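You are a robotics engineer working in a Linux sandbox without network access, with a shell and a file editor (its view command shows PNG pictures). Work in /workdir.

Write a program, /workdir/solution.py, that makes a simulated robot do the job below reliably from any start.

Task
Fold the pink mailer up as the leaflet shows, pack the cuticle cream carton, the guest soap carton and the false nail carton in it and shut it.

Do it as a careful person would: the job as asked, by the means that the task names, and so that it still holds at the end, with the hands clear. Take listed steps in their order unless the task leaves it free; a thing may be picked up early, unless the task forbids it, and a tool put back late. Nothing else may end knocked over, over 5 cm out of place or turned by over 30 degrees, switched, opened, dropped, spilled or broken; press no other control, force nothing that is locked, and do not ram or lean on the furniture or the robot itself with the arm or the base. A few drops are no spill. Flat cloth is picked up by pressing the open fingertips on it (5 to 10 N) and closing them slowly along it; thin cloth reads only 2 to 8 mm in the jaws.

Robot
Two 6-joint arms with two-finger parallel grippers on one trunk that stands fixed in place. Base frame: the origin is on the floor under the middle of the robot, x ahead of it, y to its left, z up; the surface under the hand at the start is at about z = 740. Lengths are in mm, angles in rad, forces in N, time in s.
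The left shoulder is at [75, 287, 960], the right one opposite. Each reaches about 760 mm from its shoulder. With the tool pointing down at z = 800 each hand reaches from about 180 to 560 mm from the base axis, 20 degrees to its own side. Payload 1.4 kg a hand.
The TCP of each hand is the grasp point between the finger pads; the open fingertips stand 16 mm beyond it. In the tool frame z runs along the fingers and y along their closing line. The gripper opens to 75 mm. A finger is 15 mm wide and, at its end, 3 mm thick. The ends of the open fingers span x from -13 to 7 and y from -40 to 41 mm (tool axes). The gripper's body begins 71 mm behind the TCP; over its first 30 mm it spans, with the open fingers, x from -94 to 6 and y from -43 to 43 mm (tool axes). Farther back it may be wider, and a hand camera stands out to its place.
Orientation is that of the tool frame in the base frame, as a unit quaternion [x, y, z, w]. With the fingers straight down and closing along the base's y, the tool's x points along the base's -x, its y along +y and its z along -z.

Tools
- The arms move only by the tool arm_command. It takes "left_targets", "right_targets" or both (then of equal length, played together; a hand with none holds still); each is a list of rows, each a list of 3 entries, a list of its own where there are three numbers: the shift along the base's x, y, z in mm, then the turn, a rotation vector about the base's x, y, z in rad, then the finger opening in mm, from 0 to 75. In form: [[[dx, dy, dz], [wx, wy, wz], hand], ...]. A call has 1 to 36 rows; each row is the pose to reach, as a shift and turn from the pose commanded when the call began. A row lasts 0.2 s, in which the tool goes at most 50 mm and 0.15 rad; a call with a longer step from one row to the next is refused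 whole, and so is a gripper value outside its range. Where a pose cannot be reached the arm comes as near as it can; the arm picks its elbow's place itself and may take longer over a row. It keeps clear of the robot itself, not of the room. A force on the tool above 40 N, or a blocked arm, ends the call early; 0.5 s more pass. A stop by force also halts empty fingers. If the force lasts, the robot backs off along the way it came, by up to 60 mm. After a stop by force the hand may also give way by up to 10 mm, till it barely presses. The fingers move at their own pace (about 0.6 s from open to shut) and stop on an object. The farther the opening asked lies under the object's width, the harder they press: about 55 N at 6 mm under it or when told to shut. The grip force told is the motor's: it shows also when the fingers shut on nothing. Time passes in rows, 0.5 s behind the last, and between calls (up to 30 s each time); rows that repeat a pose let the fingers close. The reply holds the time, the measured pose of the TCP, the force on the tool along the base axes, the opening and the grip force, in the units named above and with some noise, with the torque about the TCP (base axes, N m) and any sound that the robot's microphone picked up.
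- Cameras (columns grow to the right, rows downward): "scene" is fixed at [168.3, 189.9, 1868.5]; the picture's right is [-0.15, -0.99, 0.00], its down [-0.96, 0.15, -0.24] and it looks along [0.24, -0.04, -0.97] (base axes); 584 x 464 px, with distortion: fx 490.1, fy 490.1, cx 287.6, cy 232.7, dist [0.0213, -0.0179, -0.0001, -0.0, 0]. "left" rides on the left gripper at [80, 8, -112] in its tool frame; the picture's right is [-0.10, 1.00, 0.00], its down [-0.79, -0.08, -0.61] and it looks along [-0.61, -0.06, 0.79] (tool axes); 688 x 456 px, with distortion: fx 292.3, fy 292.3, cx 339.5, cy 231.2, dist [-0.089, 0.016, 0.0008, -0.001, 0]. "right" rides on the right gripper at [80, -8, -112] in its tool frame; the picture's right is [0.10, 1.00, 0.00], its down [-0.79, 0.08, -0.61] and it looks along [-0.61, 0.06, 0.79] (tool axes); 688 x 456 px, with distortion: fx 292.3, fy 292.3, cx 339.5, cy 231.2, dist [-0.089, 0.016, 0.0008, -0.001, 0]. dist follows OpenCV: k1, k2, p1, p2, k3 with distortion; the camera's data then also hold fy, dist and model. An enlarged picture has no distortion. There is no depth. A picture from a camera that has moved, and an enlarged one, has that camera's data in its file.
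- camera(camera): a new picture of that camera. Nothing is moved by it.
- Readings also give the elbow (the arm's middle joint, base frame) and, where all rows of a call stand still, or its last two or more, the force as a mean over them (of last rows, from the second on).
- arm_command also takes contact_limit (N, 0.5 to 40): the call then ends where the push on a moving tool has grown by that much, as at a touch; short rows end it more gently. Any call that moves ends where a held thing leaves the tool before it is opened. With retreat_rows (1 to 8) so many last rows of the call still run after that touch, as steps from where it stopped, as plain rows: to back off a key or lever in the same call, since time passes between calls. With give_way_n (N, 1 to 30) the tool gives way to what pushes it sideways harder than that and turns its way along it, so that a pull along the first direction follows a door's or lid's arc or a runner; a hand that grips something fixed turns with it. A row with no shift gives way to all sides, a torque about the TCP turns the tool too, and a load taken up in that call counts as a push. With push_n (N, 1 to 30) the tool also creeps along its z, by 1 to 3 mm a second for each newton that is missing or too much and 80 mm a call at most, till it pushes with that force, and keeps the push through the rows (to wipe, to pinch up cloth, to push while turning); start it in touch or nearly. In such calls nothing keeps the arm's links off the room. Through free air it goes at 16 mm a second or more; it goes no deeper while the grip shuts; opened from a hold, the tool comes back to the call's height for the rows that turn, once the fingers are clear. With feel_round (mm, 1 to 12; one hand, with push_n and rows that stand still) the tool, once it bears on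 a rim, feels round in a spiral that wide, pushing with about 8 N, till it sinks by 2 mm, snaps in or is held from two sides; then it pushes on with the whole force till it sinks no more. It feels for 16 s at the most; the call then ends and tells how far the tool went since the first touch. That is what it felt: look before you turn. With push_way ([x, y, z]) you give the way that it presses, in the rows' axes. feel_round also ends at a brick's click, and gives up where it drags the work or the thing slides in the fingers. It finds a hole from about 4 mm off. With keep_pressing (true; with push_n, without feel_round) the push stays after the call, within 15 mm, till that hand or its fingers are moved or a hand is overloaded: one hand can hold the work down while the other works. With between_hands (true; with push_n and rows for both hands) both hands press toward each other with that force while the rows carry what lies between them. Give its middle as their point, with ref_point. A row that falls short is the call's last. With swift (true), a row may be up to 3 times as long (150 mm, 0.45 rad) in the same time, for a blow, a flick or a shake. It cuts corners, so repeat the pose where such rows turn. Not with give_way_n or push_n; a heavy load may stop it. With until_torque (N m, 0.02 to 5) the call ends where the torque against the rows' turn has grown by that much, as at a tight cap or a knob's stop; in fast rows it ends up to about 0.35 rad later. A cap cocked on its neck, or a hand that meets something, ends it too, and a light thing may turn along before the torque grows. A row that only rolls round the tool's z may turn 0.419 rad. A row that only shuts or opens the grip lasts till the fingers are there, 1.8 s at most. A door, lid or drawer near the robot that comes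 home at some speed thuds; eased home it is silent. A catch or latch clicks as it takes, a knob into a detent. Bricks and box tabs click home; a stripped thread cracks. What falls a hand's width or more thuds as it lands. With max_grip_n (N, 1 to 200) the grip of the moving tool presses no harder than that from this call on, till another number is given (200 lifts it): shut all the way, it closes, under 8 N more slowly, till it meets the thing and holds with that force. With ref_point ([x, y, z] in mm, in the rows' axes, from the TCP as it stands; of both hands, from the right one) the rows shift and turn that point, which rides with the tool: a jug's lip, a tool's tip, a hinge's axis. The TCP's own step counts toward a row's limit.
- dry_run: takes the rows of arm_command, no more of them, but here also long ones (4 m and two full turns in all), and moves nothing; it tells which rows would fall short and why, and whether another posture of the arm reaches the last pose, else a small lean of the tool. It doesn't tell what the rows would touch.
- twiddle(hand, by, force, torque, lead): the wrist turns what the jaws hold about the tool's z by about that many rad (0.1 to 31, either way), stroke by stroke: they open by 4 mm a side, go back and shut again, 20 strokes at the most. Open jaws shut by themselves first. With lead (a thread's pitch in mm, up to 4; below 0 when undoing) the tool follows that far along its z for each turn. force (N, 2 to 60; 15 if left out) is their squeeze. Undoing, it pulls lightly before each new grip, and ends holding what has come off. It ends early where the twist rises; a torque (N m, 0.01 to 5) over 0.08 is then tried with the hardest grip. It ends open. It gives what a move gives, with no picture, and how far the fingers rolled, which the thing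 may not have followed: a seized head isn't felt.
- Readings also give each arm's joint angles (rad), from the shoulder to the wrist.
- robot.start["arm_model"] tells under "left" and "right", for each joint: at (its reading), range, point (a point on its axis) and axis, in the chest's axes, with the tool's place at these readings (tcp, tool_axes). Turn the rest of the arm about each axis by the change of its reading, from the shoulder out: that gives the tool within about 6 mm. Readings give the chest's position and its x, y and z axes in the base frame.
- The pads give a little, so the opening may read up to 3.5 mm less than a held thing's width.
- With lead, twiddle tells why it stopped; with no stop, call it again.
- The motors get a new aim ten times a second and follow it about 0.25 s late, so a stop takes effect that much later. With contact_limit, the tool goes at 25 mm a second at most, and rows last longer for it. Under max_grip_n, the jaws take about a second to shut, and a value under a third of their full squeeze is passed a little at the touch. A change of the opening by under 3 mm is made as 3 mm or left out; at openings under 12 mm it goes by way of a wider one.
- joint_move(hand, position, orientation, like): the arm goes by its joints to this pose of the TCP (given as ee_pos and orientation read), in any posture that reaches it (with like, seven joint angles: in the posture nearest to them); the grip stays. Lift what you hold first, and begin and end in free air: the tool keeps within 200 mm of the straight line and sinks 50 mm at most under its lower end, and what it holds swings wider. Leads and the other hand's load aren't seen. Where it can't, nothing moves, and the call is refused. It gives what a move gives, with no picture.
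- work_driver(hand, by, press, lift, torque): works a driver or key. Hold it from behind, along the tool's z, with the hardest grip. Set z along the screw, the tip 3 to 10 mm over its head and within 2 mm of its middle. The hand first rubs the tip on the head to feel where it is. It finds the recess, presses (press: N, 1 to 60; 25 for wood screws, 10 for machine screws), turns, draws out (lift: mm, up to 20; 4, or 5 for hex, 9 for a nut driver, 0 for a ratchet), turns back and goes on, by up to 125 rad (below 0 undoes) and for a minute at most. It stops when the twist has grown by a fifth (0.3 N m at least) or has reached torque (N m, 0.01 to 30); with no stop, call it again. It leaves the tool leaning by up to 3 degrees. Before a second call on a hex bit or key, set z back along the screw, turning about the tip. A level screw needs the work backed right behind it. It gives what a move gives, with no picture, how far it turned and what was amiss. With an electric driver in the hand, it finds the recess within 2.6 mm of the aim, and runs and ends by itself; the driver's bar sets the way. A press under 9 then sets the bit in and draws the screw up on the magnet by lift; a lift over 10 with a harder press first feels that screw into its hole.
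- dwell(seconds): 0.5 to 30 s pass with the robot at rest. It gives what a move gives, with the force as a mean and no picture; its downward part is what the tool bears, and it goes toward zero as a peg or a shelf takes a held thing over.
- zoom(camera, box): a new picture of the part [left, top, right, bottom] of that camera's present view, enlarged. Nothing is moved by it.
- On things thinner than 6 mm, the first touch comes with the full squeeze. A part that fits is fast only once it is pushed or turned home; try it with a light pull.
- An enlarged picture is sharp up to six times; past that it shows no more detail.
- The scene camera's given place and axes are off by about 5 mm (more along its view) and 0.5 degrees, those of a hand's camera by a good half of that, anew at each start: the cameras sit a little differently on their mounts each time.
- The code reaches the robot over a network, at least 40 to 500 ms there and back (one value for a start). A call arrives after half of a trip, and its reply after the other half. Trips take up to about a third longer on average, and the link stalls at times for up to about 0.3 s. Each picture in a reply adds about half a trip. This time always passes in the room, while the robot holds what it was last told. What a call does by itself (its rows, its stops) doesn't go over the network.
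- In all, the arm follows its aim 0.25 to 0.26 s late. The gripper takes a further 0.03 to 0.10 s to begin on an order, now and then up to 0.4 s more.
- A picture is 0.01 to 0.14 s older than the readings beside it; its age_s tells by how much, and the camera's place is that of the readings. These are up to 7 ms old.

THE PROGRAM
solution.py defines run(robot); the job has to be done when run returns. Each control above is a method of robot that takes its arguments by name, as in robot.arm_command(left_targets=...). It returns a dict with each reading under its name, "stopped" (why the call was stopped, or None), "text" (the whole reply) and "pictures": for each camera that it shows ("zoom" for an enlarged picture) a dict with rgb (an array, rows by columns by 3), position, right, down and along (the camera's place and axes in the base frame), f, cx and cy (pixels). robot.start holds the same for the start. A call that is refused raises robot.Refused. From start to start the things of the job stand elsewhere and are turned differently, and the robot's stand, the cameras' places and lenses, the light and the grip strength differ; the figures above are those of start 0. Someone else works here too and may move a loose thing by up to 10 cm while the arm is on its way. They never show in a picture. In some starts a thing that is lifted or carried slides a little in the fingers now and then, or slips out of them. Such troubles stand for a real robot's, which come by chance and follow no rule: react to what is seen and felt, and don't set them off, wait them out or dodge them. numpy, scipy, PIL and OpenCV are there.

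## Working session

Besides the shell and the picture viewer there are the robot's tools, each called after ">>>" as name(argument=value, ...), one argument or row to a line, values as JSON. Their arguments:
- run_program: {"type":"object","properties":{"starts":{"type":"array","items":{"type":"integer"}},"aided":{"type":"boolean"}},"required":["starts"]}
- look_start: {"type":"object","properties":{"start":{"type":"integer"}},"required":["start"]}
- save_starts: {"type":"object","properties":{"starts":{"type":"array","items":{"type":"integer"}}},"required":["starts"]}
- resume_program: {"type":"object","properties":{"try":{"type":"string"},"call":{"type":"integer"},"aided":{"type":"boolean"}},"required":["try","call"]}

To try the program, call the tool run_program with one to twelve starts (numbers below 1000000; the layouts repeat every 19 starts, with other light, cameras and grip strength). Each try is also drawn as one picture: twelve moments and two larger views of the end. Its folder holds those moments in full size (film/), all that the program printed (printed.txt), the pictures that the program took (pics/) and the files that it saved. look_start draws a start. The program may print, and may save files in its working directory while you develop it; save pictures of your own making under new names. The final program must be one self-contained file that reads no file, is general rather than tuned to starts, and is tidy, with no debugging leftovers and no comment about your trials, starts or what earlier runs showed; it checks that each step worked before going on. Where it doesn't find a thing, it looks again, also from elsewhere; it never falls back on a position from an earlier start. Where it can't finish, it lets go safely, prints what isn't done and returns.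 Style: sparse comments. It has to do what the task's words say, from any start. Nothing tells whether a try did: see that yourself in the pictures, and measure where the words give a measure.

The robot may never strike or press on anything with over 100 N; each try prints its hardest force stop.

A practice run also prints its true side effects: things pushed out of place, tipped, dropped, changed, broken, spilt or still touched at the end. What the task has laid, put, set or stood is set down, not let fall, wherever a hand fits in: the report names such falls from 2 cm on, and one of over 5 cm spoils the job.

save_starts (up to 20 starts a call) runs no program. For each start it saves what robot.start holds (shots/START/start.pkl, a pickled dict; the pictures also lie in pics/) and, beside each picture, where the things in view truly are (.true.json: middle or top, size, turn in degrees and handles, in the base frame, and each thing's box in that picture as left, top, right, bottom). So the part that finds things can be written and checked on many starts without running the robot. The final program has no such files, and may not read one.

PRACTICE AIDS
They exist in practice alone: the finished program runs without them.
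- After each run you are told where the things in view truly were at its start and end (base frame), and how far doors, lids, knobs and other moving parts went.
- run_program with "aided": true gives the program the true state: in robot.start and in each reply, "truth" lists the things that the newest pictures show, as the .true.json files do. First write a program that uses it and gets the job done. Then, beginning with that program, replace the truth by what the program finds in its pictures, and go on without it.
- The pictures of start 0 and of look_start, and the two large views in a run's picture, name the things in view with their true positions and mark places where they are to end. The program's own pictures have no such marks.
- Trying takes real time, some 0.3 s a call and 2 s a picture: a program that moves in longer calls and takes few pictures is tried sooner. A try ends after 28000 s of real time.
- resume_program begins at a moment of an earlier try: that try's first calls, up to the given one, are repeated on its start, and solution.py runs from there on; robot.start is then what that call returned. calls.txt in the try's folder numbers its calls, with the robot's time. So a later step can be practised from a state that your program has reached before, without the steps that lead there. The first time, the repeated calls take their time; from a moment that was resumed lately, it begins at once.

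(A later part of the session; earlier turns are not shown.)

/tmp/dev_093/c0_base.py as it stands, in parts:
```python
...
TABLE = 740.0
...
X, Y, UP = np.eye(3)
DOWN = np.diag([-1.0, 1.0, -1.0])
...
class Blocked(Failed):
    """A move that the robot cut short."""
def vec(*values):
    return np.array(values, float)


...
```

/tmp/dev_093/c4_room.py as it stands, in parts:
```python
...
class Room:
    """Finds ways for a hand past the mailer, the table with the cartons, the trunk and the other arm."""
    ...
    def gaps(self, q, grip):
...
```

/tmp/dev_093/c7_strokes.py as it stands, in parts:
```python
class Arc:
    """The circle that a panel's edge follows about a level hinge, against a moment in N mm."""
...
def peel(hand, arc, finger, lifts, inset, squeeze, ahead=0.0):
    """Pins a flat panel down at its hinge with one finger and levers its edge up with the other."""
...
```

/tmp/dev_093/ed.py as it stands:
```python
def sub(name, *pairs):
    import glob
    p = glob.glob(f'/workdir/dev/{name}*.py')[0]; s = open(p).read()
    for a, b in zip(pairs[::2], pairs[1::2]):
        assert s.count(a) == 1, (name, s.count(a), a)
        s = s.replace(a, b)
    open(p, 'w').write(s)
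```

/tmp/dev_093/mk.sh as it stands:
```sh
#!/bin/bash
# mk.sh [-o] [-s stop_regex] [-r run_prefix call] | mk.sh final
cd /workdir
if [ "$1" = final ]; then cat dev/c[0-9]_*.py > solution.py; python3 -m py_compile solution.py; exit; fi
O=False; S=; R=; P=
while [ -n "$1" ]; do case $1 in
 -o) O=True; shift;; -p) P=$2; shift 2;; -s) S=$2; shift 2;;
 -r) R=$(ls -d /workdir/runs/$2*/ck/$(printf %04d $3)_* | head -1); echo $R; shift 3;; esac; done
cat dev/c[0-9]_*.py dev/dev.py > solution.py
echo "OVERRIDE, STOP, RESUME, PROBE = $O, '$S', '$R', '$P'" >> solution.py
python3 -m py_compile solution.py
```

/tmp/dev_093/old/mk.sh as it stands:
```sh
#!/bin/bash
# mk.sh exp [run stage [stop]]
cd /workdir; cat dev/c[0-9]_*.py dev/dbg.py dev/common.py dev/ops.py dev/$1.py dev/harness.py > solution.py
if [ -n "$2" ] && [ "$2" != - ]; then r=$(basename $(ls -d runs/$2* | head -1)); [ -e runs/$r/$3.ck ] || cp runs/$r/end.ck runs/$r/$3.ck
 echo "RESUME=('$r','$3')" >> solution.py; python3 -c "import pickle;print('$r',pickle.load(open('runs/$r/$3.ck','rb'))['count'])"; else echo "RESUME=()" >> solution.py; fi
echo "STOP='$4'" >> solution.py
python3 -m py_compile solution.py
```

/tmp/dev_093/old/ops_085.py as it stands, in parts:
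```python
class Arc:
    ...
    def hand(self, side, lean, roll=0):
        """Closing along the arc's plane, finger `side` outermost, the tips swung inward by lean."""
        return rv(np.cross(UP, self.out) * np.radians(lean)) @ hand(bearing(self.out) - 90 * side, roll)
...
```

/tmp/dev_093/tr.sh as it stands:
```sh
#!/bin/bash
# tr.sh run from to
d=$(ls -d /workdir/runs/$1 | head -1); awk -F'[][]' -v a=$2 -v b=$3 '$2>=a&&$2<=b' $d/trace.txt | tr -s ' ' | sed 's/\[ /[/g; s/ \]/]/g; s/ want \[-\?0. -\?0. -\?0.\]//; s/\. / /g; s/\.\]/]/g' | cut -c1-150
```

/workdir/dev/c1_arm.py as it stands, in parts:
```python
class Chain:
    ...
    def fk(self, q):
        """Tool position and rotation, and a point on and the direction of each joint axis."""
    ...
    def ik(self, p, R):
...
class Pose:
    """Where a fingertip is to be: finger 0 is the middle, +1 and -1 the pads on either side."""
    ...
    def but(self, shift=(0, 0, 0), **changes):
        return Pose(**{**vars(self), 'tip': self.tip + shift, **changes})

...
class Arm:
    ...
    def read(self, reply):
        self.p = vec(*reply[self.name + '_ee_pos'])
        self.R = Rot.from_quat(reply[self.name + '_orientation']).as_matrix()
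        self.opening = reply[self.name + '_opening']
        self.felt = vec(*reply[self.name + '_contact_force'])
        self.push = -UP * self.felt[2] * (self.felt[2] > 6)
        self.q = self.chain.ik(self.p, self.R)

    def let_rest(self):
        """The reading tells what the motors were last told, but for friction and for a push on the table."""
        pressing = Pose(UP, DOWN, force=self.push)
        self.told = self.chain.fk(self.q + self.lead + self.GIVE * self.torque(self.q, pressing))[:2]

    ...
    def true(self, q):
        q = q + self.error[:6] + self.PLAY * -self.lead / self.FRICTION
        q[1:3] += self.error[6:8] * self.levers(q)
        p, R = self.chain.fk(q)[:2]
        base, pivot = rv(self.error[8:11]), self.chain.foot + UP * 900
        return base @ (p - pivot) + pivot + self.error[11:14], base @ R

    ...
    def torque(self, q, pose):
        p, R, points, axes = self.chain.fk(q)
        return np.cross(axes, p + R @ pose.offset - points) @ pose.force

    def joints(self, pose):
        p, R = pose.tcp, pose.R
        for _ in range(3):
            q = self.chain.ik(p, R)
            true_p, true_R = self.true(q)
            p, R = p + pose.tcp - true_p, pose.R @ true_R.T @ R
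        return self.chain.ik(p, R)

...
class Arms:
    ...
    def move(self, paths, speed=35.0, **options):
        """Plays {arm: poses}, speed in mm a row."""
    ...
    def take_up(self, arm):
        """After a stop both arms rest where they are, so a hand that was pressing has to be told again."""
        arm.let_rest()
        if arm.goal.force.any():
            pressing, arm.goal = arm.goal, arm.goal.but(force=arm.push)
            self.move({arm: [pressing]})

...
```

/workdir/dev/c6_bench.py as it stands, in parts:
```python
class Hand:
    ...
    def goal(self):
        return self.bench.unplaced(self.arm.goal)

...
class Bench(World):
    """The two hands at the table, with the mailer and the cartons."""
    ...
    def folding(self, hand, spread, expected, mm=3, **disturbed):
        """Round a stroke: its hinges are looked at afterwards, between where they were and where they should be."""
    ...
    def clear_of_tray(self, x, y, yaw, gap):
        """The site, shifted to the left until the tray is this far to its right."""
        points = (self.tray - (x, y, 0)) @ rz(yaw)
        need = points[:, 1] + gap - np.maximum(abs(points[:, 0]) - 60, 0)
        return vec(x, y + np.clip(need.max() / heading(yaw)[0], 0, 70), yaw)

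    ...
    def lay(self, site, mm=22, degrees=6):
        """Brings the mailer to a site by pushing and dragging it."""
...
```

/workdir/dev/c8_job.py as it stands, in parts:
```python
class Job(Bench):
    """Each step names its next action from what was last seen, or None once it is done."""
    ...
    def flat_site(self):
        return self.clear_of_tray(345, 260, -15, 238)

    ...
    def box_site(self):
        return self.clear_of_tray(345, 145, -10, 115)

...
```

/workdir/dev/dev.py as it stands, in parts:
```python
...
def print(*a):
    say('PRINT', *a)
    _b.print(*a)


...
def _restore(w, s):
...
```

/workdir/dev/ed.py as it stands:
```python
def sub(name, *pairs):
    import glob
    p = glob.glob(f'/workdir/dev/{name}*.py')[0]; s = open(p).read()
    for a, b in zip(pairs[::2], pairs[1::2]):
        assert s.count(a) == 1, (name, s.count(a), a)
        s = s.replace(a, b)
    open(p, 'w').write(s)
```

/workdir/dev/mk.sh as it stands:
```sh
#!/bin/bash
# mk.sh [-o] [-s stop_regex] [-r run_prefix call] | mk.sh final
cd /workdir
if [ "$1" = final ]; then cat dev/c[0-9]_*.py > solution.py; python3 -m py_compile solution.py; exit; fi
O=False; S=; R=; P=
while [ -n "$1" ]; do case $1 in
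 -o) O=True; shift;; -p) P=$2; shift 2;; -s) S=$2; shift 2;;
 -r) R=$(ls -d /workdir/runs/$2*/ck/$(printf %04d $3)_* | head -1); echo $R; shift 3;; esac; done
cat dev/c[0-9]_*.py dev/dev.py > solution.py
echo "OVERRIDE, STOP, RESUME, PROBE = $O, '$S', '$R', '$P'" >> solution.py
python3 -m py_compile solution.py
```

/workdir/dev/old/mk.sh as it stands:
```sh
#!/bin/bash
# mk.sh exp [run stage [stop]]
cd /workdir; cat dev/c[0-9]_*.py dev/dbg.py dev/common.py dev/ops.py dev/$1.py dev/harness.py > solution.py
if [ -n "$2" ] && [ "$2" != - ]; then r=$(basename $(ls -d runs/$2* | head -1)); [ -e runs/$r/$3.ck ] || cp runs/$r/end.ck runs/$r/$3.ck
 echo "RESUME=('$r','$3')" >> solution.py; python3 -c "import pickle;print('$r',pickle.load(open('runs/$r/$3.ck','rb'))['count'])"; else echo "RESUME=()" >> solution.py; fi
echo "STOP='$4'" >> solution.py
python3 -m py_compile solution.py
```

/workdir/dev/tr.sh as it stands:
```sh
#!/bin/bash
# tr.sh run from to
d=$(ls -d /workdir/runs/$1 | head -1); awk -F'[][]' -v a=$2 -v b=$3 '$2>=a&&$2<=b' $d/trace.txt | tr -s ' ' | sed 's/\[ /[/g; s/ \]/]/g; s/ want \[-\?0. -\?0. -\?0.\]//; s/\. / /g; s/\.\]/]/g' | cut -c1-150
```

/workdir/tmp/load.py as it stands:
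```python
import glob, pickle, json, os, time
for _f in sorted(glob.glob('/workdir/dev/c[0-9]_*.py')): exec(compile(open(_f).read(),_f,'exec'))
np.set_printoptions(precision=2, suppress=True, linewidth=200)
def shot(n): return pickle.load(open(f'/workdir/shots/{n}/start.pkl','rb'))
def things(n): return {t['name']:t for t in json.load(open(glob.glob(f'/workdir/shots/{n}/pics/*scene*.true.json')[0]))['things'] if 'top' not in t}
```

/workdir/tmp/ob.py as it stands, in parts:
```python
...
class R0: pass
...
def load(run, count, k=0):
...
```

```bash
cd /workdir; bash dev/tr.sh 095_start6 362 374; bash dev/tr.sh 095_start6 395 405; for s in 2 3 4 6 7 9; do echo "-- $s"; grep -E "== |obs" runs/095_start$s/log.txt | awk '/==/{printf "\n%s %s:", $1,$3; next} {for(i=8;i<=NF;i++) if($i ~ /=/) printf " %s",$i}' | sed -E 's/~[0-9]+//g' | grep -E "peel|raise|right_|lock|force|swing|tip" | cut -c1-150; done
```

```text
[362] land<peel l tip [-19.6 148 6.2] err [0.4 -1 1.2] F [-1 -0.2 1.9] g 74.9 
[363] land<peel l tip [-19.5 148.3 5.8] err [0.5 -0.7 2.2] F [-1.3 -1 5.4] g 74.9 
[364] land<peel l tip [-19.7 148.5 5.4] err [0.3 -0.5 3.4] F [-1.6 -1.3 7.8] g 74.9 
[365] land<peel l tip [-21.7 150.7 4.1] err [-2.8 1.6 -2.2] want [0 0 -15] F [1.3 -1.1 7.1] g 74.9 
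[366] peel<peel_side l tip [-20 152.8 3.5] err [-1.1 3.7 -2.7] want [0 0 -15] F [0.8 -0.4 8.2] g 68.2 
[367] peel<peel_side l tip [-19.5 150.8 2.5] err [-0.6 1.7 -4.7] want [0 0 -15] F [-4 -1 25.1] g 65.5 
[368] peel<peel_side l tip [-19.7 155.1 3.4] err [-0.8 6 -2.9] want [0 0 -15] F [-2 -0.2 15.6] g 74.6 
[369] peel<peel_side l tip [-19.8 154.5 3.4] err [-0.8 5.4 -2.9] want [0 0 -15] F [-1.2 0.4 14.2] g 63.8 
[370] peel<peel_side l tip [-18.9 152.8 2.7] err [0 3.7 -4.7] want [0 0 -15] F [-0.4 5.9 7.5] g 60.0 
[371] peel<peel_side l tip [-19.3 153.8 1.2] err [-0.3 4.7 -5.1] want [0 0 -15] F [-3.8 -5.6 21.8] g 60.0 stopped in row 4 (left hand): the force on t
[372] take_up<peel r tip [-18.5 -51.3 6.9] err [-1.9 -0.6 0] want [0 0 -27] F [-1.4 -3.9 22.9] g 0.0 
[373] back_out<clear l tip [7.4 188 57.8] err [27.4 39 12.8] F [0.6 0.3 -1.7] g 74.9 
[374] back_out<clear l tip [4.5 186 57.8] err [24.6 36.9 12.8] F [0.4 0.4 -2.4] g 74.9 
[395] settle<land r tip [-14.4 -54 14.7] err [0.6 0 0.2] F [-1.3 -1.9 2] g 0.0 
[396] land<hold r tip [-14.6 -53.6 7.4] err [0.4 0.4 0.8] F [-0.2 -0.5 1.8] g 0.0 
[397] land<hold r tip [-14.8 -53.6 5.7] err [0.2 0.4 0.6] F [-1 -2.8 2.5] g 0.0 
[398] land<hold r tip [-14.7 -53.3 4.7] err [0.3 0.7 1.1] F [-0.8 -2.4 1.6] g 0.0 
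[399] land<hold r tip [-14.6 -52 4.5] err [0.4 2 2.4] F [-0.8 -4 4.4] g 0.0 
[400] land<hold r tip [-14.6 -51.3 4.1] err [0.4 2.7 3.5] F [0.7 -1.9 5] g 0.0 
[401] land<hold r tip [-14.8 -50 3.9] err [0.2 4 4.8] F [-2 -6.9 7.5] g 0.0 
[402] land<hold r tip [-13.8 -49.2 3.3] err [1.2 4.8 5.7] F [-0.9 -6.5 7.7] g 0.0 
[403] land<hold r tip [-13.3 -48.1 3.4] err [1.7 5.9 7.4] F [-1.5 -6.8 9.1] g 0.0 
[404] land<hold r tip [-13.8 -51.4 -1.5] err [-1 -5.5 -8.8] want [0 0 -27] F [-1.9 -3.6 28] g 0.0 
[405] steady<right_back r tip [-13.8 -51.4 -1.6] err [-1 -5.5 -8.9] want [0 0 -27] F [-2.3 -3.3 28.6] g 0.0 
-- 2
[136] peel_front: front=9/9
[158] tip_floor: back=34/33
[199] swing_back: back=66 bearL=-3
[232] force_back: back=92 bearL=-36 bearR=-35/-35
[252] force_front: front=86/87 fearL=-20/-20 fearR=-21/-20
[344] right_front: front=87/87
[360] right_back: back=90/89
[378] peel_side_1: innerL=9
[400] raise_side_1: outerL=40 topL=6 innerL=11/15!
[426] lock_side_1: topL=5/1! outerL=90/90 topL=94/95 innerL=86
[541] peel_side_-1: fearR=90/87! fearR=90/87! innerR=8
[565] raise_side_-1: fearR=90/87! innerR=12
[588] raise_side_-1: outerR=42
[611] lock_side_-1: outerR=90/90 topR=94/95 innerR=86
-- 3
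[119] peel_front: front=4/4
[143] peel_front: front=12/12
[164] tip_floor: front=17/18 back=31/31
[205] swing_back: back=66
[238] force_back: back=94 bearL=-39 bearR=-34/-37!
[258] force_front: bearR=-39/-37 front=89/90 fearL=-33/-34 fearR=-35/-34
[356] right_back: back=91/90
[375] peel_side_1: innerL=7
[399] raise_side_1: outerL=41 topL=3 innerL=12/12
[421] lock_side_1: fearL=93/89! outerL=90 topL=94/95 innerL=86
[536] peel_side_-1: fearR=91/88! fearR=91/88! innerR=9
[561] raise_side_-1: outerR=40 topR=6/1! innerR=11/14!
[585] lock_side_-1: topR=5/1! outerR=90/90 topR=94/95 innerR=86
-- 4
[156] peel_front:
[179] peel_front: front=10/11
[203] tip_floor: front=15/16 back=33/32
[240] swing_back: back=66 bearL=-3
[275] force_back: back=92 bearL=-36 bearR=-35/-35
[295] force_front: front=88/89 fearL=-34/-35 fearR=-36/-35
[387] right_back: back=88/88
[407] peel_side_1: innerL=9
[429] raise_side_1: outerL=41 topL=6 innerL=11/15!
[455] lock_side_1: topL=5/1! innerL=12/15! outerL=90 topL=94/95 innerL=86
[571] peel_side_-1: innerR=11
[596] raise_side_-1: outerR=43 topR=4/1
[621] lock_side_-1: outerR=90/90 topR=93/95 innerR=86
-- 6
[115] peel_front: front=9/10
[137] tip_floor: front=15/15 back=33/33
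[176] swing_back: back=66 bearL=-4
[211] force_back: back=93 bearL=-37 bearR=-36/-35
[230] force_front: front=89/90 fearL=-35/-36 fearR=-36/-36
[330] right_back: back=89/89
[350] peel_side_1: back=83/82 fearL=90/91 bearL=96/85! innerL=-0/10! fearL=95/91! bearL=85
[385] right_back: fearL=94/91! fearL=94/91! back=92/90 fearL=94/91!
[424] peel_side_1: fearL=90/91 innerL=-0/10! bearL=95 innerL=11
[445] raise_side_1: bearL=87 outerL=40 topL=7 innerL=15/18!
[474] lock_side_1: topL=5/1! outerL=90 topL=94/95 innerL=86
[591] peel_side_-1:
[614] peel_side_-1: innerR=8
[638] raise_side_-1: innerR=13
[663] raise_side_-1: outerR=41 topR=3/3 innerR=16/15
[689] lock_side_-1: outerR=90/90 topR=93/95 innerR=86
-- 7
[102] peel_front: front=11/11
[126] tip_floor: front=15/16 back=33/32
[166] swing_back: back=67 bearL=-3
[199] force_back: back=95 bearL=-39 bearR=-38/-38
[219] force_front: front=90/92 fearL=-36/-37 fearR=-39/-37
[316] right_back: back=91/90 fearL=92/92
[335] peel_side_1: innerL=7
[359] raise_side_1: outerL=41 topL=7/1! innerL=7/12!
[382] lock_side_1: topL=6/1! innerL=8/12! outerL=90/90 topL=94/95 innerL=86 topL=101/95!
[494] peel_side_-1: innerR=11
[518] raise_side_-1: outerR=41 topR=6/1! innerR=11/15!
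[543] lock_side_-1: topR=6/1! innerR=11/15! outerR=90/90 topR=96/95 innerR=86 topR=99/95!
-- 9
[115] peel_front: front=5/5
[140] peel_front: front=11/12
[163] tip_floor: front=17/18 back=33/32
[202] swing_back: back=66 bearL=-3
[232] force_back: back=95 bearL=-40 bearR=-38/-38
[252] force_front: front=89/91 fearL=-34/-35 fearR=-36/-35
[342] right_front: front=89/89
[359] right_back: back=91/90
[379] peel_side_1: innerL=7
[404] raise_side_1: outerL=40 topL=3 innerL=11/12
[429] lock_side_1: outerL=90 topL=94/95 innerL=86 topL=97
[549] peel_side_-1: innerR=10
[574] raise_side_-1: outerR=42 topR=5/3
[598] lock_side_-1: outerR=90/90 topR=95/95 innerR=86
```

```bash
cd /workdir; cat tmp/told.py | head -40; for r in 2:625 3:434 6:490 6:701 7:398 2:263; do bash dev/tr.sh 095_start${r%:*} ${r#*:} $((${r#*:}+2)) | cut -c1-110; done
```

```text
exec(open('/workdir/tmp/ob.py').read().split("if __name__")[0])
run=sys.argv[1]
r = R0(); r.start = pickle.load(open(f'/workdir/runs/{run}/start.pkl', 'rb')); w=Job(r)
for f in sorted(glob.glob(f'/workdir/runs/{run}/obs/*'))[30::5]:
    s=pickle.load(open(f,'rb')); _restore(w,s)
    for a in w.arms.both:
        p,_,pts,ax=a.chain.fk(a.q)
        tq=np.cross(ax,p-pts)@-a.felt
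        d=np.degrees(a.chain.ik(*a.told)-a.q)
        if abs(a.felt[2])>8 or a.name=='left': print(s['count'],a.name[0],a.felt,np.round(d,2),np.round(np.degrees(a.GIVE*tq),2))
[625] roll_side<lock_side r tip [-8.3 -64 42] err [3.7 2 4.5] want [-0 4 -3] F [0.5 -0 2.7] g 23.5 stopped in 
[626] take_up<roll_side l tip [-25 85.2 31.8] err [-3 0.9 -1.4] want [0 0 -20] F [1.7 -0.7 11.9] g 9.0 
[627] roll_side<lock_side r tip [-10.1 -62.3 40.7] err [1.9 3.7 3.1] want [-0 4 -3] F [-3.7 -9.4 5.5] g 23.8 
[434] roll_side<lock_side l tip [-17.5 64.3 40.7] err [0.5 -1.6 3.1] want [-0 -4 -3] F [-0.4 0.6 1.6] g 24.4 s
[435] take_up<roll_side r tip [-15.7 -49.9 8.7] err [-0.7 1.6 1.1] want [0 0 -27] F [-0.6 -5 21.9] g 0.0 
[436] roll_side<lock_side l tip [-17.5 63.5 38.1] err [0.5 -2.4 0.5] want [-0 -4 -3] F [-0.7 4.7 7.9] g 24.8 
[490] roll_side<lock_side l tip [-17.4 65.1 40.2] err [0.6 -0.8 2.6] want [0 -4 -3] F [1 0.5 0.8] g 25.4 stopp
[491] take_up<roll_side r tip [-15.9 -50.1 9] err [-1.1 1.7 1.7] want [0 0 -27] F [-0.7 -3.7 20.3] g 0.0 
[492] roll_side<lock_side l tip [-17.4 63.5 37.6] err [0.6 -2.5 0] want [0 -4 -3] F [-2.5 3.3 5] g 25.7 
[701] roll_side<lock_side r tip [-9.6 -63.7 43.3] err [2.4 2.2 5.7] want [0 4 -3] F [0.2 -0.1 2.7] g 24.0 stop
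[702] take_up<roll_side l tip [-23.4 84.6 33.6] err [1 -1 -0.2] want [0 0 -20] F [0.6 -0.1 16.4] g 9.1 
[703] roll_side<lock_side r tip [-11.1 -62.2 41.7] err [0.9 3.7 4.1] want [0 4 -3] F [-3.6 -7.6 7.4] g 24.0 
[398] roll_side<lock_side l tip [-18.7 65.7 38.9] err [-0.7 -0.2 1.4] want [0 -4 -3] F [-0.6 -0.5 0.1] g 24.2 
[399] take_up<roll_side r tip [-15.3 -53.6 7.8] err [-0 1.1 0] want [0 0 -27] F [0.3 -1.5 20.8] g 0.0 
[400] roll_side<lock_side l tip [-19.3 63.9 37.6] err [-1.3 -2 0] want [0 -4 -3] F [-2.7 4 5] g 24.4 
[263] overbend<force_front l tip [0.9 -56.1 25.9] err [4.5 -1.1 6.5] want [4.6 0 -13.2] F [-8.3 3.8 21.9] g 28
[264] take_up<overbend r tip [3.2 -184.1 4.8] err [2.9 -0 0.3] want [0 0 -24] F [0 -3 23.5] g 75.0 
[265] overbend<force_front l tip [-25.2 -66 65.5] err [37.4 -11 14.2] F [3.5 0.1 -1.4] g 28.0 
```

```bash
cd /workdir/dev; cat > /tmp/e.py <<'E'
from ed import sub
sub('c1', """        self.push = -UP * self.felt[2] * (self.felt[2] > 6)
""", "", '''    def let_rest(self):
        """The reading tells what the motors were last told, but for friction and for a push on the table."""
        pressing = Pose(UP, DOWN, force=self.push)
        self.told = self.chain.fk(self.q + self.lead + self.GIVE * self.torque(self.q, pressing))[:2]

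    def relax(self):
        self.let_rest()
''', '''    def let_rest(self, force=(0, 0, 0)):
        """The reading tells what the motors were last told, but for friction and for a push that they keep up."""
        self.told = self.chain.fk(self.q + self.lead + self.GIVE * self.torque(self.q, Pose(UP, DOWN, force=force)))[:2]

    def relax(self, force=(0, 0, 0)):
        self.let_rest(force)
''', """            stop = reply['stopped'] or ('out of reach' if 'out of reach' in reply['text'] else '')
""", """            stop = reply['stopped'] or ''.join(re.findall(r'.*out of reach.*', reply['text']))
""", """            if stop:
                for arm in steps:
                    arm.relax()
                for arm in self.both:
                    if reply['stopped'] and arm not in steps:
                        self.take_up(arm)
                if 'left the tool' not in stop:
                    raise Blocked(stop)
                first = min(first, count - 1)
""", """            if reply['stopped']:
                self.take_up(steps)
                first = min(first, count - 1)
            elif stop:
                for arm in parts:
                    arm.relax(arm.trail[-1].force)
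            if stop and 'left the tool' not in stop:
                raise Blocked(stop)
""", """    def take_up(self, arm):
""", """    def take_up(self, moving):
""", """        arm.let_rest()
        if arm.goal.force.any():
            pressing, arm.goal = arm.goal, arm.goal.but(force=arm.push)
            self.move({arm: [pressing]})
""", """        held = {arm: [arm.goal] for arm in self.both if arm not in moving and arm.goal.force.any()}
        for arm in self.both:
            arm.lead = np.zeros(6)
            arm.relax()
        if held:
            self.move(held)
""")
sub('c6', """    def clear_of_tray(self, x, y, yaw, gap):
        \"\"\"The site, shifted to the left until the tray is this far to its right.\"\"\"
""", """    def site(self, hand, x, y, yaw, gap):
        \"\"\"A place as that hand's arm reads it, shifted to the left until the tray is this far to its right.\"\"\"
        x, y, _ = hand.arm.true(hand.arm.chain.ik(vec(x, y, TABLE), DOWN))[0]
""", """Room(hand).gaps(hand.arm.joints(placed), 0).min() > 10:""", """(Room(hand).gaps(hand.arm.joints(placed), 0) > (10, 10, 10, 35)).all():""")
sub('c8', """self.clear_of_tray(345, 260, -15, 238)""", """self.site(self.left, 345, 260, -15, 238)""",
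"""self.clear_of_tray(*site, 238)""", """self.site(self.right, *site, 238)""",
"""self.clear_of_tray(345, 145, -10, 115)""", """self.site(self.right, 345, 145, -10, 115)""",
"""        self.lay(self.flat_site())
        with self.folding(self.left, 6, dict(front=13)):
            peel(self.left, Arc((-51.5, -45), -X, 62.1)""", """        self.lay(self.flat_site(), 10)
        with self.folding(self.left, 6, dict(front=13)):
            peel(self.left, Arc((-51.5, 40), -X, 62.1)""",
"(0, -42, 33)[i]", "(0, -40, 35)[i]", "Y * 4 * (spot.tip[1] > 0)", "Y * 3 * (spot.tip[1] > 0)")
E
PYTHONPATH=. python3 /tmp/e.py; cd ..; cat > tmp/t.py <<'E'
exec(open('/workdir/tmp/ob.py').read().split("if __name__")[0])
for d in sorted(glob.glob('/workdir/runs/095_*'))+sorted(glob.glob('/workdir/runs/093_*')):
    run=d.split('/')[-1]
    r=R0(); r.start=pickle.load(open(d+'/start.pkl','rb')); w=Job(r)
    _restore(w,pickle.load(open(sorted(glob.glob(d+'/ck/*peel_front*'))[0],'rb')))
    print(run,w.flat_site().round(),w.box_site().round(),w.site(w.right,355,235,15,238).round())
E
python3 tmp/t.py; bash dev/tr.sh 095_start2 570 585;  bash dev/tr.sh 095_start2 598 608
```

```text
095_start1 [346. 257. -15.] [337. 124. -10.] [305. 146.  15.]
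095_start2 [349. 251. -15.] [335. 128. -10.] [303. 150.  15.]
095_start3 [346. 262. -15.] [333. 139. -10.] [301. 161.  15.]
095_start4 [348. 264. -15.] [342. 129. -10.] [310. 150.  15.]
095_start6 [354. 262. -15.] [344. 128. -10.] [313. 220.  15.]
095_start7 [342. 252. -15.] [330. 126. -10.] [298. 157.  15.]
095_start8 [349. 267. -15.] [334. 145. -10.] [301. 198.  15.]
095_start9 [351. 265. -15.] [348. 123. -10.] [317. 174.  15.]
093_start11 [352. 265. -15.] [343. 138. -10.] [311. 159.  15.]
093_start16 [335. 257. -15.] [330. 122. -10.] [299. 143.  15.]
093_start17 [343. 275. -15.] [331. 153. -10.] [299. 218.  15.]
093_start5 [335. 260. -15.] [330. 121. -10.] [299. 175.  15.]
[570] settle<approach r tip [-11.6 -224.7 43.1] err [0.4 -0.4 0.6] F [0.4 -0.7 -2.7] g 50.0 
[571] land<lift_side r tip [-13.7 -225.4 13] err [-1.7 -1.2 1] F [0.4 -0.4 1.4] g 50.0 
[572] settle<land r tip [-12.1 -224.6 12] err [-0.1 -0.3 0.1] F [-3 -2.2 2.5] g 50.0 
[573] land<lift_side r tip [-12.1 -224.7 3.2] err [-0.1 -0.4 -0.8] F [-2.6 -1.4 2.3] g 50.0 
[574] land<lift_side r tip [-11.7 -224.1 2.2] err [0.3 0.2 -0.2] F [-1.4 -1.3 2.3] g 50.0 
[575] land<lift_side r tip [-11.4 -224.1 1.9] err [0.6 0.2 0.9] F [-0.4 -0.4 5] g 50.0 
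[576] land<lift_side r tip [-11.5 -224 1.9] err [0.5 0.3 2.4] F [-4.1 -3.5 6] g 50.0 
[577] land<lift_side r tip [-11.8 -223.9 0.9] err [0.2 0.4 2.9] F [-7.9 -5.7 13.1] g 49.8 
[578] land<lift_side r tip [-10.1 -226 1.6] err [-0.8 -3.3 -2.7] want [0 0 -4] F [-1.7 -1 0.8] g 50.0 
[579] lift_side<raise_side r tip [-11.2 -227.5 3.4] err [0.8 -3.2 -1.9] F [2.5 0.3 -1.7] g 50.0 
[580] settle<lift_side r tip [-11.5 -225.6 5.3] err [0.5 -1.3 -0] F [3.6 2 -2.2] g 50.0 
[581] settle<lift_side r tip [-11.4 -224.4 5.6] err [0.6 -0.1 0.2] F [0.1 -0.4 -1] g 50.0 
[582] lift_side<raise_side r tip [-8.7 -216.2 5.9] err [3.3 -1.9 0.6] want [0 2.5 -0.2] F [-2.2 -6.3 1.5] g 50.2 
[583] lift_side<raise_side r tip [-11.4 -65.9 119.3] err [0.6 8.3 5.3] want [-0 1.2 -0.5] F [-4.7 -4.6 -0.3] g 27.0 
[584] lift_side<raise_side r tip [-11.7 -183.7 75.7] err [0.3 1 1] F [1.4 1.3 1.1] g 42.0 
[585] leave<lift_side r tip [-7.7 -207.1 97] err [4 1.6 1.3] F [3.9 1 -1] g 42.0 
[598] land<lift_side r tip [-11.5 -222.6 3.4] err [0.5 0.7 1] F [1.2 -0.3 2.2] g 50.0 
[599] land<lift_side r tip [-11.2 -222.4 2.5] err [0.8 0.9 1.6] F [0.1 -0.3 3] g 50.0 
[600] land<lift_side r tip [-11.3 -222.5 1.3] err [0.7 0.8 1.9] F [-2.7 -2.5 7.5] g 50.0 
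[601] land<lift_side r tip [-11.4 -222.5 1.1] err [0.6 0.9 3.2] F [-2.6 -4.2 8.6] g 50.0 
[602] land<lift_side r tip [-10.8 -224.2 1.2] err [-1 -2.5 -2.2] want [0 0 -4] F [-2.9 -1 0.8] g 50.0 
[603] lift_side<raise_side r tip [-10.6 -225.3 2.9] err [1.4 -2 -1.5] F [3.2 0.9 -2.4] g 50.0 
[604] settle<lift_side r tip [-12 -223.6 4.2] err [0 -0.2 -0.2] F [3.1 1.9 -2.5] g 50.0 
[605] lift_side<raise_side r tip [-10.7 -208.8 8.2] err [1.3 4.6 3.8] want [0 2.5 -0.2] F [-3.1 -1.8 1.6] g 50.0 
[606] lift_side<raise_side r tip [-11.1 -65.2 115.8] err [0.9 4.8 4.5] want [-0 1.2 -0.6] F [-4.2 -4.2 0.1] g 27.5 
[607] lift_side<raise_side r tip [-13 -181.8 76.9] err [-1 -1.6 -1.3] F [3.4 1.9 -1.5] g 39.5 
[608] leave<lift_side r tip [-8.2 -205.5 97.6] err [4.8 1.3 0.6] F [4.2 2.6 -1.7] g 39.5 
```

```bash
cd /workdir/dev; cat > /tmp/e.py <<'E'
from ed import sub
sub('c6', """        x, y, _ = hand.arm.true(hand.arm.chain.ik(vec(x, y, TABLE), DOWN))[0]
""", """        q = hand.arm.chain.ik(vec(x, y, TABLE), DOWN)
        x, y, _ = (x, y, 0) + hand.arm.true(q)[0] - hand.arm.chain.fk(q)[0]
""")
sub('c8', "self.attempt > 3", "self.attempt > 5", "failed four times", "has failed six times")
E
PYTHONPATH=. python3 /tmp/e.py; cd ..; python3 tmp/t.py; grep -n "attempt" dev/c8_job.py; bash dev/mk.sh; python3 tmp/dry.py 0 2>&1 | tail -3 | cut -c1-200
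```

```text
095_start1 [346. 257. -15.] [347. 138. -10.] [358. 228.  15.]
095_start2 [349. 251. -15.] [345. 142. -10.] [355. 232.  15.]
095_start3 [346. 262. -15.] [343. 154. -10.] [353. 244.  15.]
095_start4 [348. 264. -15.] [352. 143. -10.] [363. 233.  15.]
095_start6 [354. 262. -15.] [355. 143. -10.] [366. 232.  15.]
095_start7 [342. 252. -15.] [341. 140. -10.] [350. 231.  15.]
095_start8 [349. 267. -15.] [344. 159. -10.] [353. 250.  15.]
095_start9 [351. 265. -15.] [359. 137. -10.] [369. 226.  15.]
093_start11 [352. 265. -15.] [354. 152. -10.] [364. 241.  15.]
093_start16 [335. 257. -15.] [340. 136. -10.] [351. 226.  15.]
093_start17 [343. 275. -15.] [341. 151. -10.] [351. 256.  15.]
093_start5 [335. 260. -15.] [340. 135. -10.] [351. 224.  15.]
13:        self.tries, self.attempt = {}, 0
26:        self.attempt = self.tries[action] = self.tries.get(action, -1) + 1
27:        if self.attempt > 5:
104:            sweep(self.left, arc, 1, start, 88, 22, ((0, 60), (3, 10)), ((20, 50), (75, 14)), 3 + self.attempt / 2, 12)
215:            hand.track([first.but(X * (d + 1.5 * self.attempt), force=X) for d in (18, 23, 25.5, 25.5)], 6, 1, 10)
224:            hand.track([first.but(-X * (d + 2.5 * self.attempt)) for d in (13, 20, 25, 25)], 6, 1, 10)
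247:        if (self.arms.clicks > clicks or self.attempt > 1) and self[names[0]] > 84:
   swivel -16.0 [393. 247.] -> [361. 220. -15.]
   drag [-17.  39.] -> [344. 260. -15.]
calls 489 rows 3675 21s {('force_front', 'left'): array([73.22,  2.45]), ('tuck_ear', 'left'): array([-9.51, 99.  ]), ('pack', 'left'): array([-8.71, 99.  ])}
```

```bash
cd /workdir/dev; PYTHONPATH=. python3 -c "
from ed import sub
sub('c8','self.site(self.left, 345, 260','self.site(self.left, 351, 260')"; cd ..; bash dev/mk.sh
```

```text
(no output)
```

>>> run_program(
  starts=[1,8,19,29,31,32,33,34,36,37],
  aided=true,
)

```text
start 1: the program ran to its end; ended at 2046 s after 1124 calls; force stops 2, the hardest at 42 N; side effects: none; picture: runs/096_start1/film.png
truly, at the start (base frame, mm): pink mailer middle [401.0, 115.0, 741.0], turned -65.0 degrees; cuticle cream carton middle [411.0, -260.0, 753.0], turned 120.0 degrees; pink mailer top [405.0, 117.0, 743.0], turned -65.0 degrees; guest soap carton middle [359.0, -290.0, 752.0], turned 120.0 degrees; false nail carton middle [305.0, -320.0, 752.0], turned 120.0 degrees; pink mailer front wall middle [326.0, 81.0, 741.0], turned to 0.0 degrees (shut 90.0, open 0.0); pink mailer right front ear middle [372.0, -17.0, 741.0], turned to -0.0 degrees (shut 90.0, open 0.0); pink mailer left front ear middle [282.0, 179.0, 741.0], turned to -0.0 degrees (shut 90.0, open 0.0); gift tray middle [359.0, -290.0, 746.0], turned 120.0 degrees; pink mailer right outer wall middle [451.0, 6.0, 741.0], turned to -0.0 degrees (shut 90.0, open 0.0); pink mailer right wall top middle [466.0, -25.0, 741.0], turned to -0.0 degrees (shut 90.0, open 0.0); pink mailer left outer wall middle [351.0, 224.0, 741.0], turned to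 -0.0 degrees (shut 90.0, open 0.0); pink mailer right inner wall middle [480.0, -56.0, 741.0], turned to -0.0 degrees (shut 90.0, open 0.0); pink mailer left wall top middle [336.0, 256.0, 741.0], turned to -0.0 degrees (shut 90.0, open 0.0); pink mailer back wall middle [477.0, 150.0, 741.0], turned to -0.0 degrees (shut 90.0, open 0.0); pink mailer right back ear middle [520.0, 52.0, 741.0], turned to 0.0 degrees (shut 90.0, open 0.0)
truly, at the end (base frame, mm): pink mailer middle [347.0, 141.0, 741.0], turned -99.0 degrees; cuticle cream carton middle [379.0, 137.0, 752.0], turned 87.0 degrees; pink mailer top [351.0, 141.0, 743.0], turned -99.0 degrees; guest soap carton middle [324.0, 105.0, 751.0], turned -83.0 degrees; false nail carton middle [349.0, 173.0, 759.0], turned -98.0 degrees; gift tray middle [359.0, -290.0, 746.0], turned 120.0 degrees; folded purple t-shirt middle [456.0, -612.0, 769.0], turned -89.0 degrees; folded purple t-shirt middle [462.0, -608.0, 749.0], turned -91.0 degrees; pink mailer left wall top middle [360.0, 225.0, 804.0], turned to 93.7 degrees (shut 90.0, open 0.0); pink mailer left outer wall middle [361.0, 229.0, 773.0], turned to 89.6 degrees (shut 90.0, open 0.0); pink mailer left inner wall middle [360.0, 222.0, 773.0], turned to 85.6 degrees (shut 90.0, open 0.0); pink mailer left lid wing middle [360.0, 216.0, 779.0], turned to 93.7 degrees (shut 90.0, open 0.0)
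truly, parts that move: pink mailer front wall turns from 90 (shut) to 0 (open) degrees: 0 at the start, 0 to 155.7 on the way, 89.3 at the end; pink mailer right front ear turns from 90 (shut) to 0 (open) degrees: -0 at the start, -49.4 to 163.5 on the way, 89.5 at the end; pink mailer left front ear turns from 90 (shut) to 0 (open) degrees: -0 at the start, -49.4 to 170.6 on the way, 89.5 at the end; pink mailer right outer wall turns from 90 (shut) to 0 (open) degrees: -0 at the start, -0.3 to 90.4 on the way, 89.6 at the end; pink mailer right wall top turns from 90 (shut) to 0 (open) degrees: -0 at the start, -0.3 to 99.6 on the way, 94.5 at the end; pink mailer left outer wall turns from 90 (shut) to 0 (open) degrees: -0 at the start, -0.1 to 90.4 on the way, 89.6 at the end; pink mailer right inner wall turns from 90 (shut) to 0 (open) degrees: -0 at the start, -0 to 110.2 on the way, 84.8 at the end; pink mailer left wall top turns from 90 (shut) to 0 (open) degrees: -0 at the start, -0.4 to 98.9 on the way, 93.7 at the end
Trying again: left hand out of reach, approached as far as the arm can: row 1 (row 1: joint 4 at its end (1 is at the shoulder); short by 4.0 mm and 0.017 rad).
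Trying again: stopped in row 9 (right hand): the force on the tool passed its limit at 42 N (the readings are from after the stop); the commanded pose is now the measured one.
Trying again: left hand out of reach, approached as far as the arm can: row 6 (row 6: the arm would meet the robot's body; short by 5.0 mm and 0.017 rad).
Trying again: the mailer cannot be made out.
Trying again: the mailer cannot be made out.

start 8: the program ran to its end; ended at 1419 s after 824 calls; force stops 2, the hardest at 42 N; side effects: none; picture: runs/096_start8/film.png
truly, at the start (base frame, mm): pink mailer middle [336.0, 212.0, 741.0], turned -100.0 degrees; cuticle cream carton middle [249.0, -123.0, 753.0], turned -97.0 degrees; pink mailer top [340.0, 211.0, 743.0], turned -100.0 degrees; guest soap carton middle [309.0, -131.0, 752.0], turned -97.0 degrees; false nail carton middle [370.0, -139.0, 752.0], turned -97.0 degrees; gift tray middle [309.0, -131.0, 746.0], turned -97.0 degrees; pink mailer right inner wall middle [304.0, 26.0, 741.0], turned to -0.0 degrees (shut 90.0, open 0.0); pink mailer front wall middle [254.0, 226.0, 741.0], turned to 0.0 degrees (shut 90.0, open 0.0); pink mailer right wall top middle [309.0, 59.0, 741.0], turned to -0.0 degrees (shut 90.0, open 0.0); pink mailer right front ear middle [237.0, 120.0, 741.0], turned to -0.0 degrees (shut 90.0, open 0.0); pink mailer right outer wall middle [315.0, 94.0, 741.0], turned to -0.0 degrees (shut 90.0, open 0.0); pink mailer left front ear middle [274.0, 332.0, 741.0], turned to -0.0 degrees (shut 90.0, open 0.0); pink mailer back wall middle [418.0, 198.0, 741.0], turned to -0.0 degrees (shut 90.0, open 0.0); pink mailer right back ear middle [398.0, 92.0, 741.0], turned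 to 0.0 degrees (shut 90.0, open 0.0); pink mailer left outer wall middle [356.0, 330.0, 741.0], turned to -0.0 degrees (shut 90.0, open 0.0); pink mailer left wall top middle [362.0, 365.0, 741.0], turned to -0.0 degrees (shut 90.0, open 0.0)
truly, at the end (base frame, mm): pink mailer middle [365.0, 281.0, 741.0], turned -105.0 degrees; cuticle cream carton middle [249.0, -123.0, 753.0], turned -97.0 degrees; pink mailer top [368.0, 280.0, 743.0], turned -105.0 degrees; guest soap carton middle [309.0, -131.0, 752.0], turned -97.0 degrees; false nail carton middle [370.0, -139.0, 752.0], turned -97.0 degrees; folded purple t-shirt middle [356.0, -462.0, 769.0], turned -89.0 degrees; folded purple t-shirt middle [362.0, -458.0, 749.0], turned -91.0 degrees; pink mailer left inner wall middle [414.0, 463.0, 742.0], turned to -0.0 degrees (shut 90.0, open 0.0); pink mailer left front ear middle [357.0, 371.0, 773.0], turned to 90.1 degrees (shut 90.0, open 0.0); pink mailer left wall top middle [405.0, 430.0, 742.0], turned to 0.0 degrees (shut 90.0, open 0.0); pink mailer left outer wall middle [396.0, 397.0, 742.0], turned to 0.0 degrees (shut 90.0, open 0.0); pink mailer left lid wing middle [466.0, 357.0, 851.0], turned to 2.3 degrees (shut 90.0, open 0.0); gift tray middle [309.0, -131.0, 746.0], turned -97.0 degrees; pink mailer front wall middle [313.0, 295.0, 773.0], turned to 86.0 degrees (shut 90.0, open 0.0); pink mailer left back ear middle [460.0, 361.0, 769.0], turned to -40.5 degrees (shut 90.0, open 0.0); pink mailer tuck flap middle [437.0, 262.0, 917.0], turned to 65.3 degrees (shut 90.0, open 0.0)
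truly, parts that move: pink mailer right inner wall turns from 90 (shut) to 0 (open) degrees: -0 at the start, -0 to 0.3 on the way, 0.1 at the end; pink mailer front wall turns from 90 (shut) to 0 (open) degrees: 0 at the start, 0 to 150.7 on the way, 86 at the end; pink mailer right wall top turns from 90 (shut) to 0 (open) degrees: -0 at the start, -0.3 to 0.2 on the way, 0.2 at the end; pink mailer right front ear turns from 90 (shut) to 0 (open) degrees: -0 at the start, -35.9 to -0 on the way, -16.9 at the end; pink mailer right outer wall turns from 90 (shut) to 0 (open) degrees: -0 at the start, -0.1 to 1.6 on the way, 0.1 at the end; pink mailer left front ear turns from 90 (shut) to 0 (open) degrees: -0 at the start, -35.9 to 166.2 on the way, 90.1 at the end; pink mailer back wall turns from 90 (shut) to 0 (open) degrees: -0 at the start, -0.1 to 156.4 on the way, 80.2 at the end; pink mailer right back ear turns from 90 (shut) to 0 (open) degrees: 0 at the start, -49.8 to 0.3 on the way, -26.7 at the end
Trying again: stopped in row 6 (left hand): the force on the tool passed its limit at 40 N (the readings are from after the stop); the commanded pose is now the measured one.
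Trying again: left hand out of reach, approached as far as the arm can: row 1 (row 1: joint 4 at its end (1 is at the shoulder); short by 6.0 mm and 0.017 rad).
Trying again: left hand out of reach, approached as far as the arm can: row 7 (row 7: the arm would meet the robot's body; short by 4.0 mm and 0.052 rad).
Trying again: the mailer cannot be made out.
Trying again: the mailer cannot be made out.
Trying again: the mailer cannot be made out.
Trying again: the mailer cannot be made out.
Trying again: the mailer cannot be made out.
Trying again: the mailer cannot be made out.
Stopped: right back has failed six times. Not done: folding the left side; folding the right side; packing the cuticle cream carton; packing the guest soap carton; packing the false nail carton; folding the wings and shutting the lid.

start 19: the program ran to its end; ended at 1483 s after 858 calls; force stops 1, the hardest at 43 N; side effects: none; picture: runs/096_start19/film.png
truly, at the start (base frame, mm): pink mailer middle [381.0, 204.0, 741.0], turned -89.0 degrees; cuticle cream carton middle [433.0, -131.0, 753.0], turned 134.0 degrees; pink mailer top [385.0, 204.0, 743.0], turned -89.0 degrees; guest soap carton middle [389.0, -173.0, 752.0], turned 134.0 degrees; false nail carton middle [344.0, -215.0, 752.0], turned 134.0 degrees; gift tray middle [389.0, -173.0, 746.0], turned 134.0 degrees; pink mailer right inner wall middle [384.0, 15.0, 741.0], turned to -0.0 degrees (shut 90.0, open 0.0); pink mailer right wall top middle [383.0, 49.0, 741.0], turned to -0.0 degrees (shut 90.0, open 0.0); pink mailer right front ear middle [301.0, 95.0, 741.0], turned to -0.0 degrees (shut 90.0, open 0.0); pink mailer front wall middle [298.0, 203.0, 741.0], turned to 0.0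 degrees (shut 90.0, open 0.0); pink mailer right outer wall middle [383.0, 84.0, 741.0], turned to -0.0 degrees (shut 90.0, open 0.0); pink mailer right back ear middle [464.0, 97.0, 741.0], turned to 0.0 degrees (shut 90.0, open 0.0); pink mailer left front ear middle [298.0, 310.0, 741.0], turned to -0.0 degrees (shut 90.0, open 0.0); pink mailer back wall middle [464.0, 205.0, 741.0], turned to -0.0 degrees (shut 90.0, open 0.0); pink mailer left outer wall middle [379.0, 324.0, 741.0], turned to -0.0 degrees (shut 90.0, open 0.0); pink mailer left wall top middle [379.0, 359.0, 741.0], turned to -0.0 degrees (shut 90.0, open 0.0)
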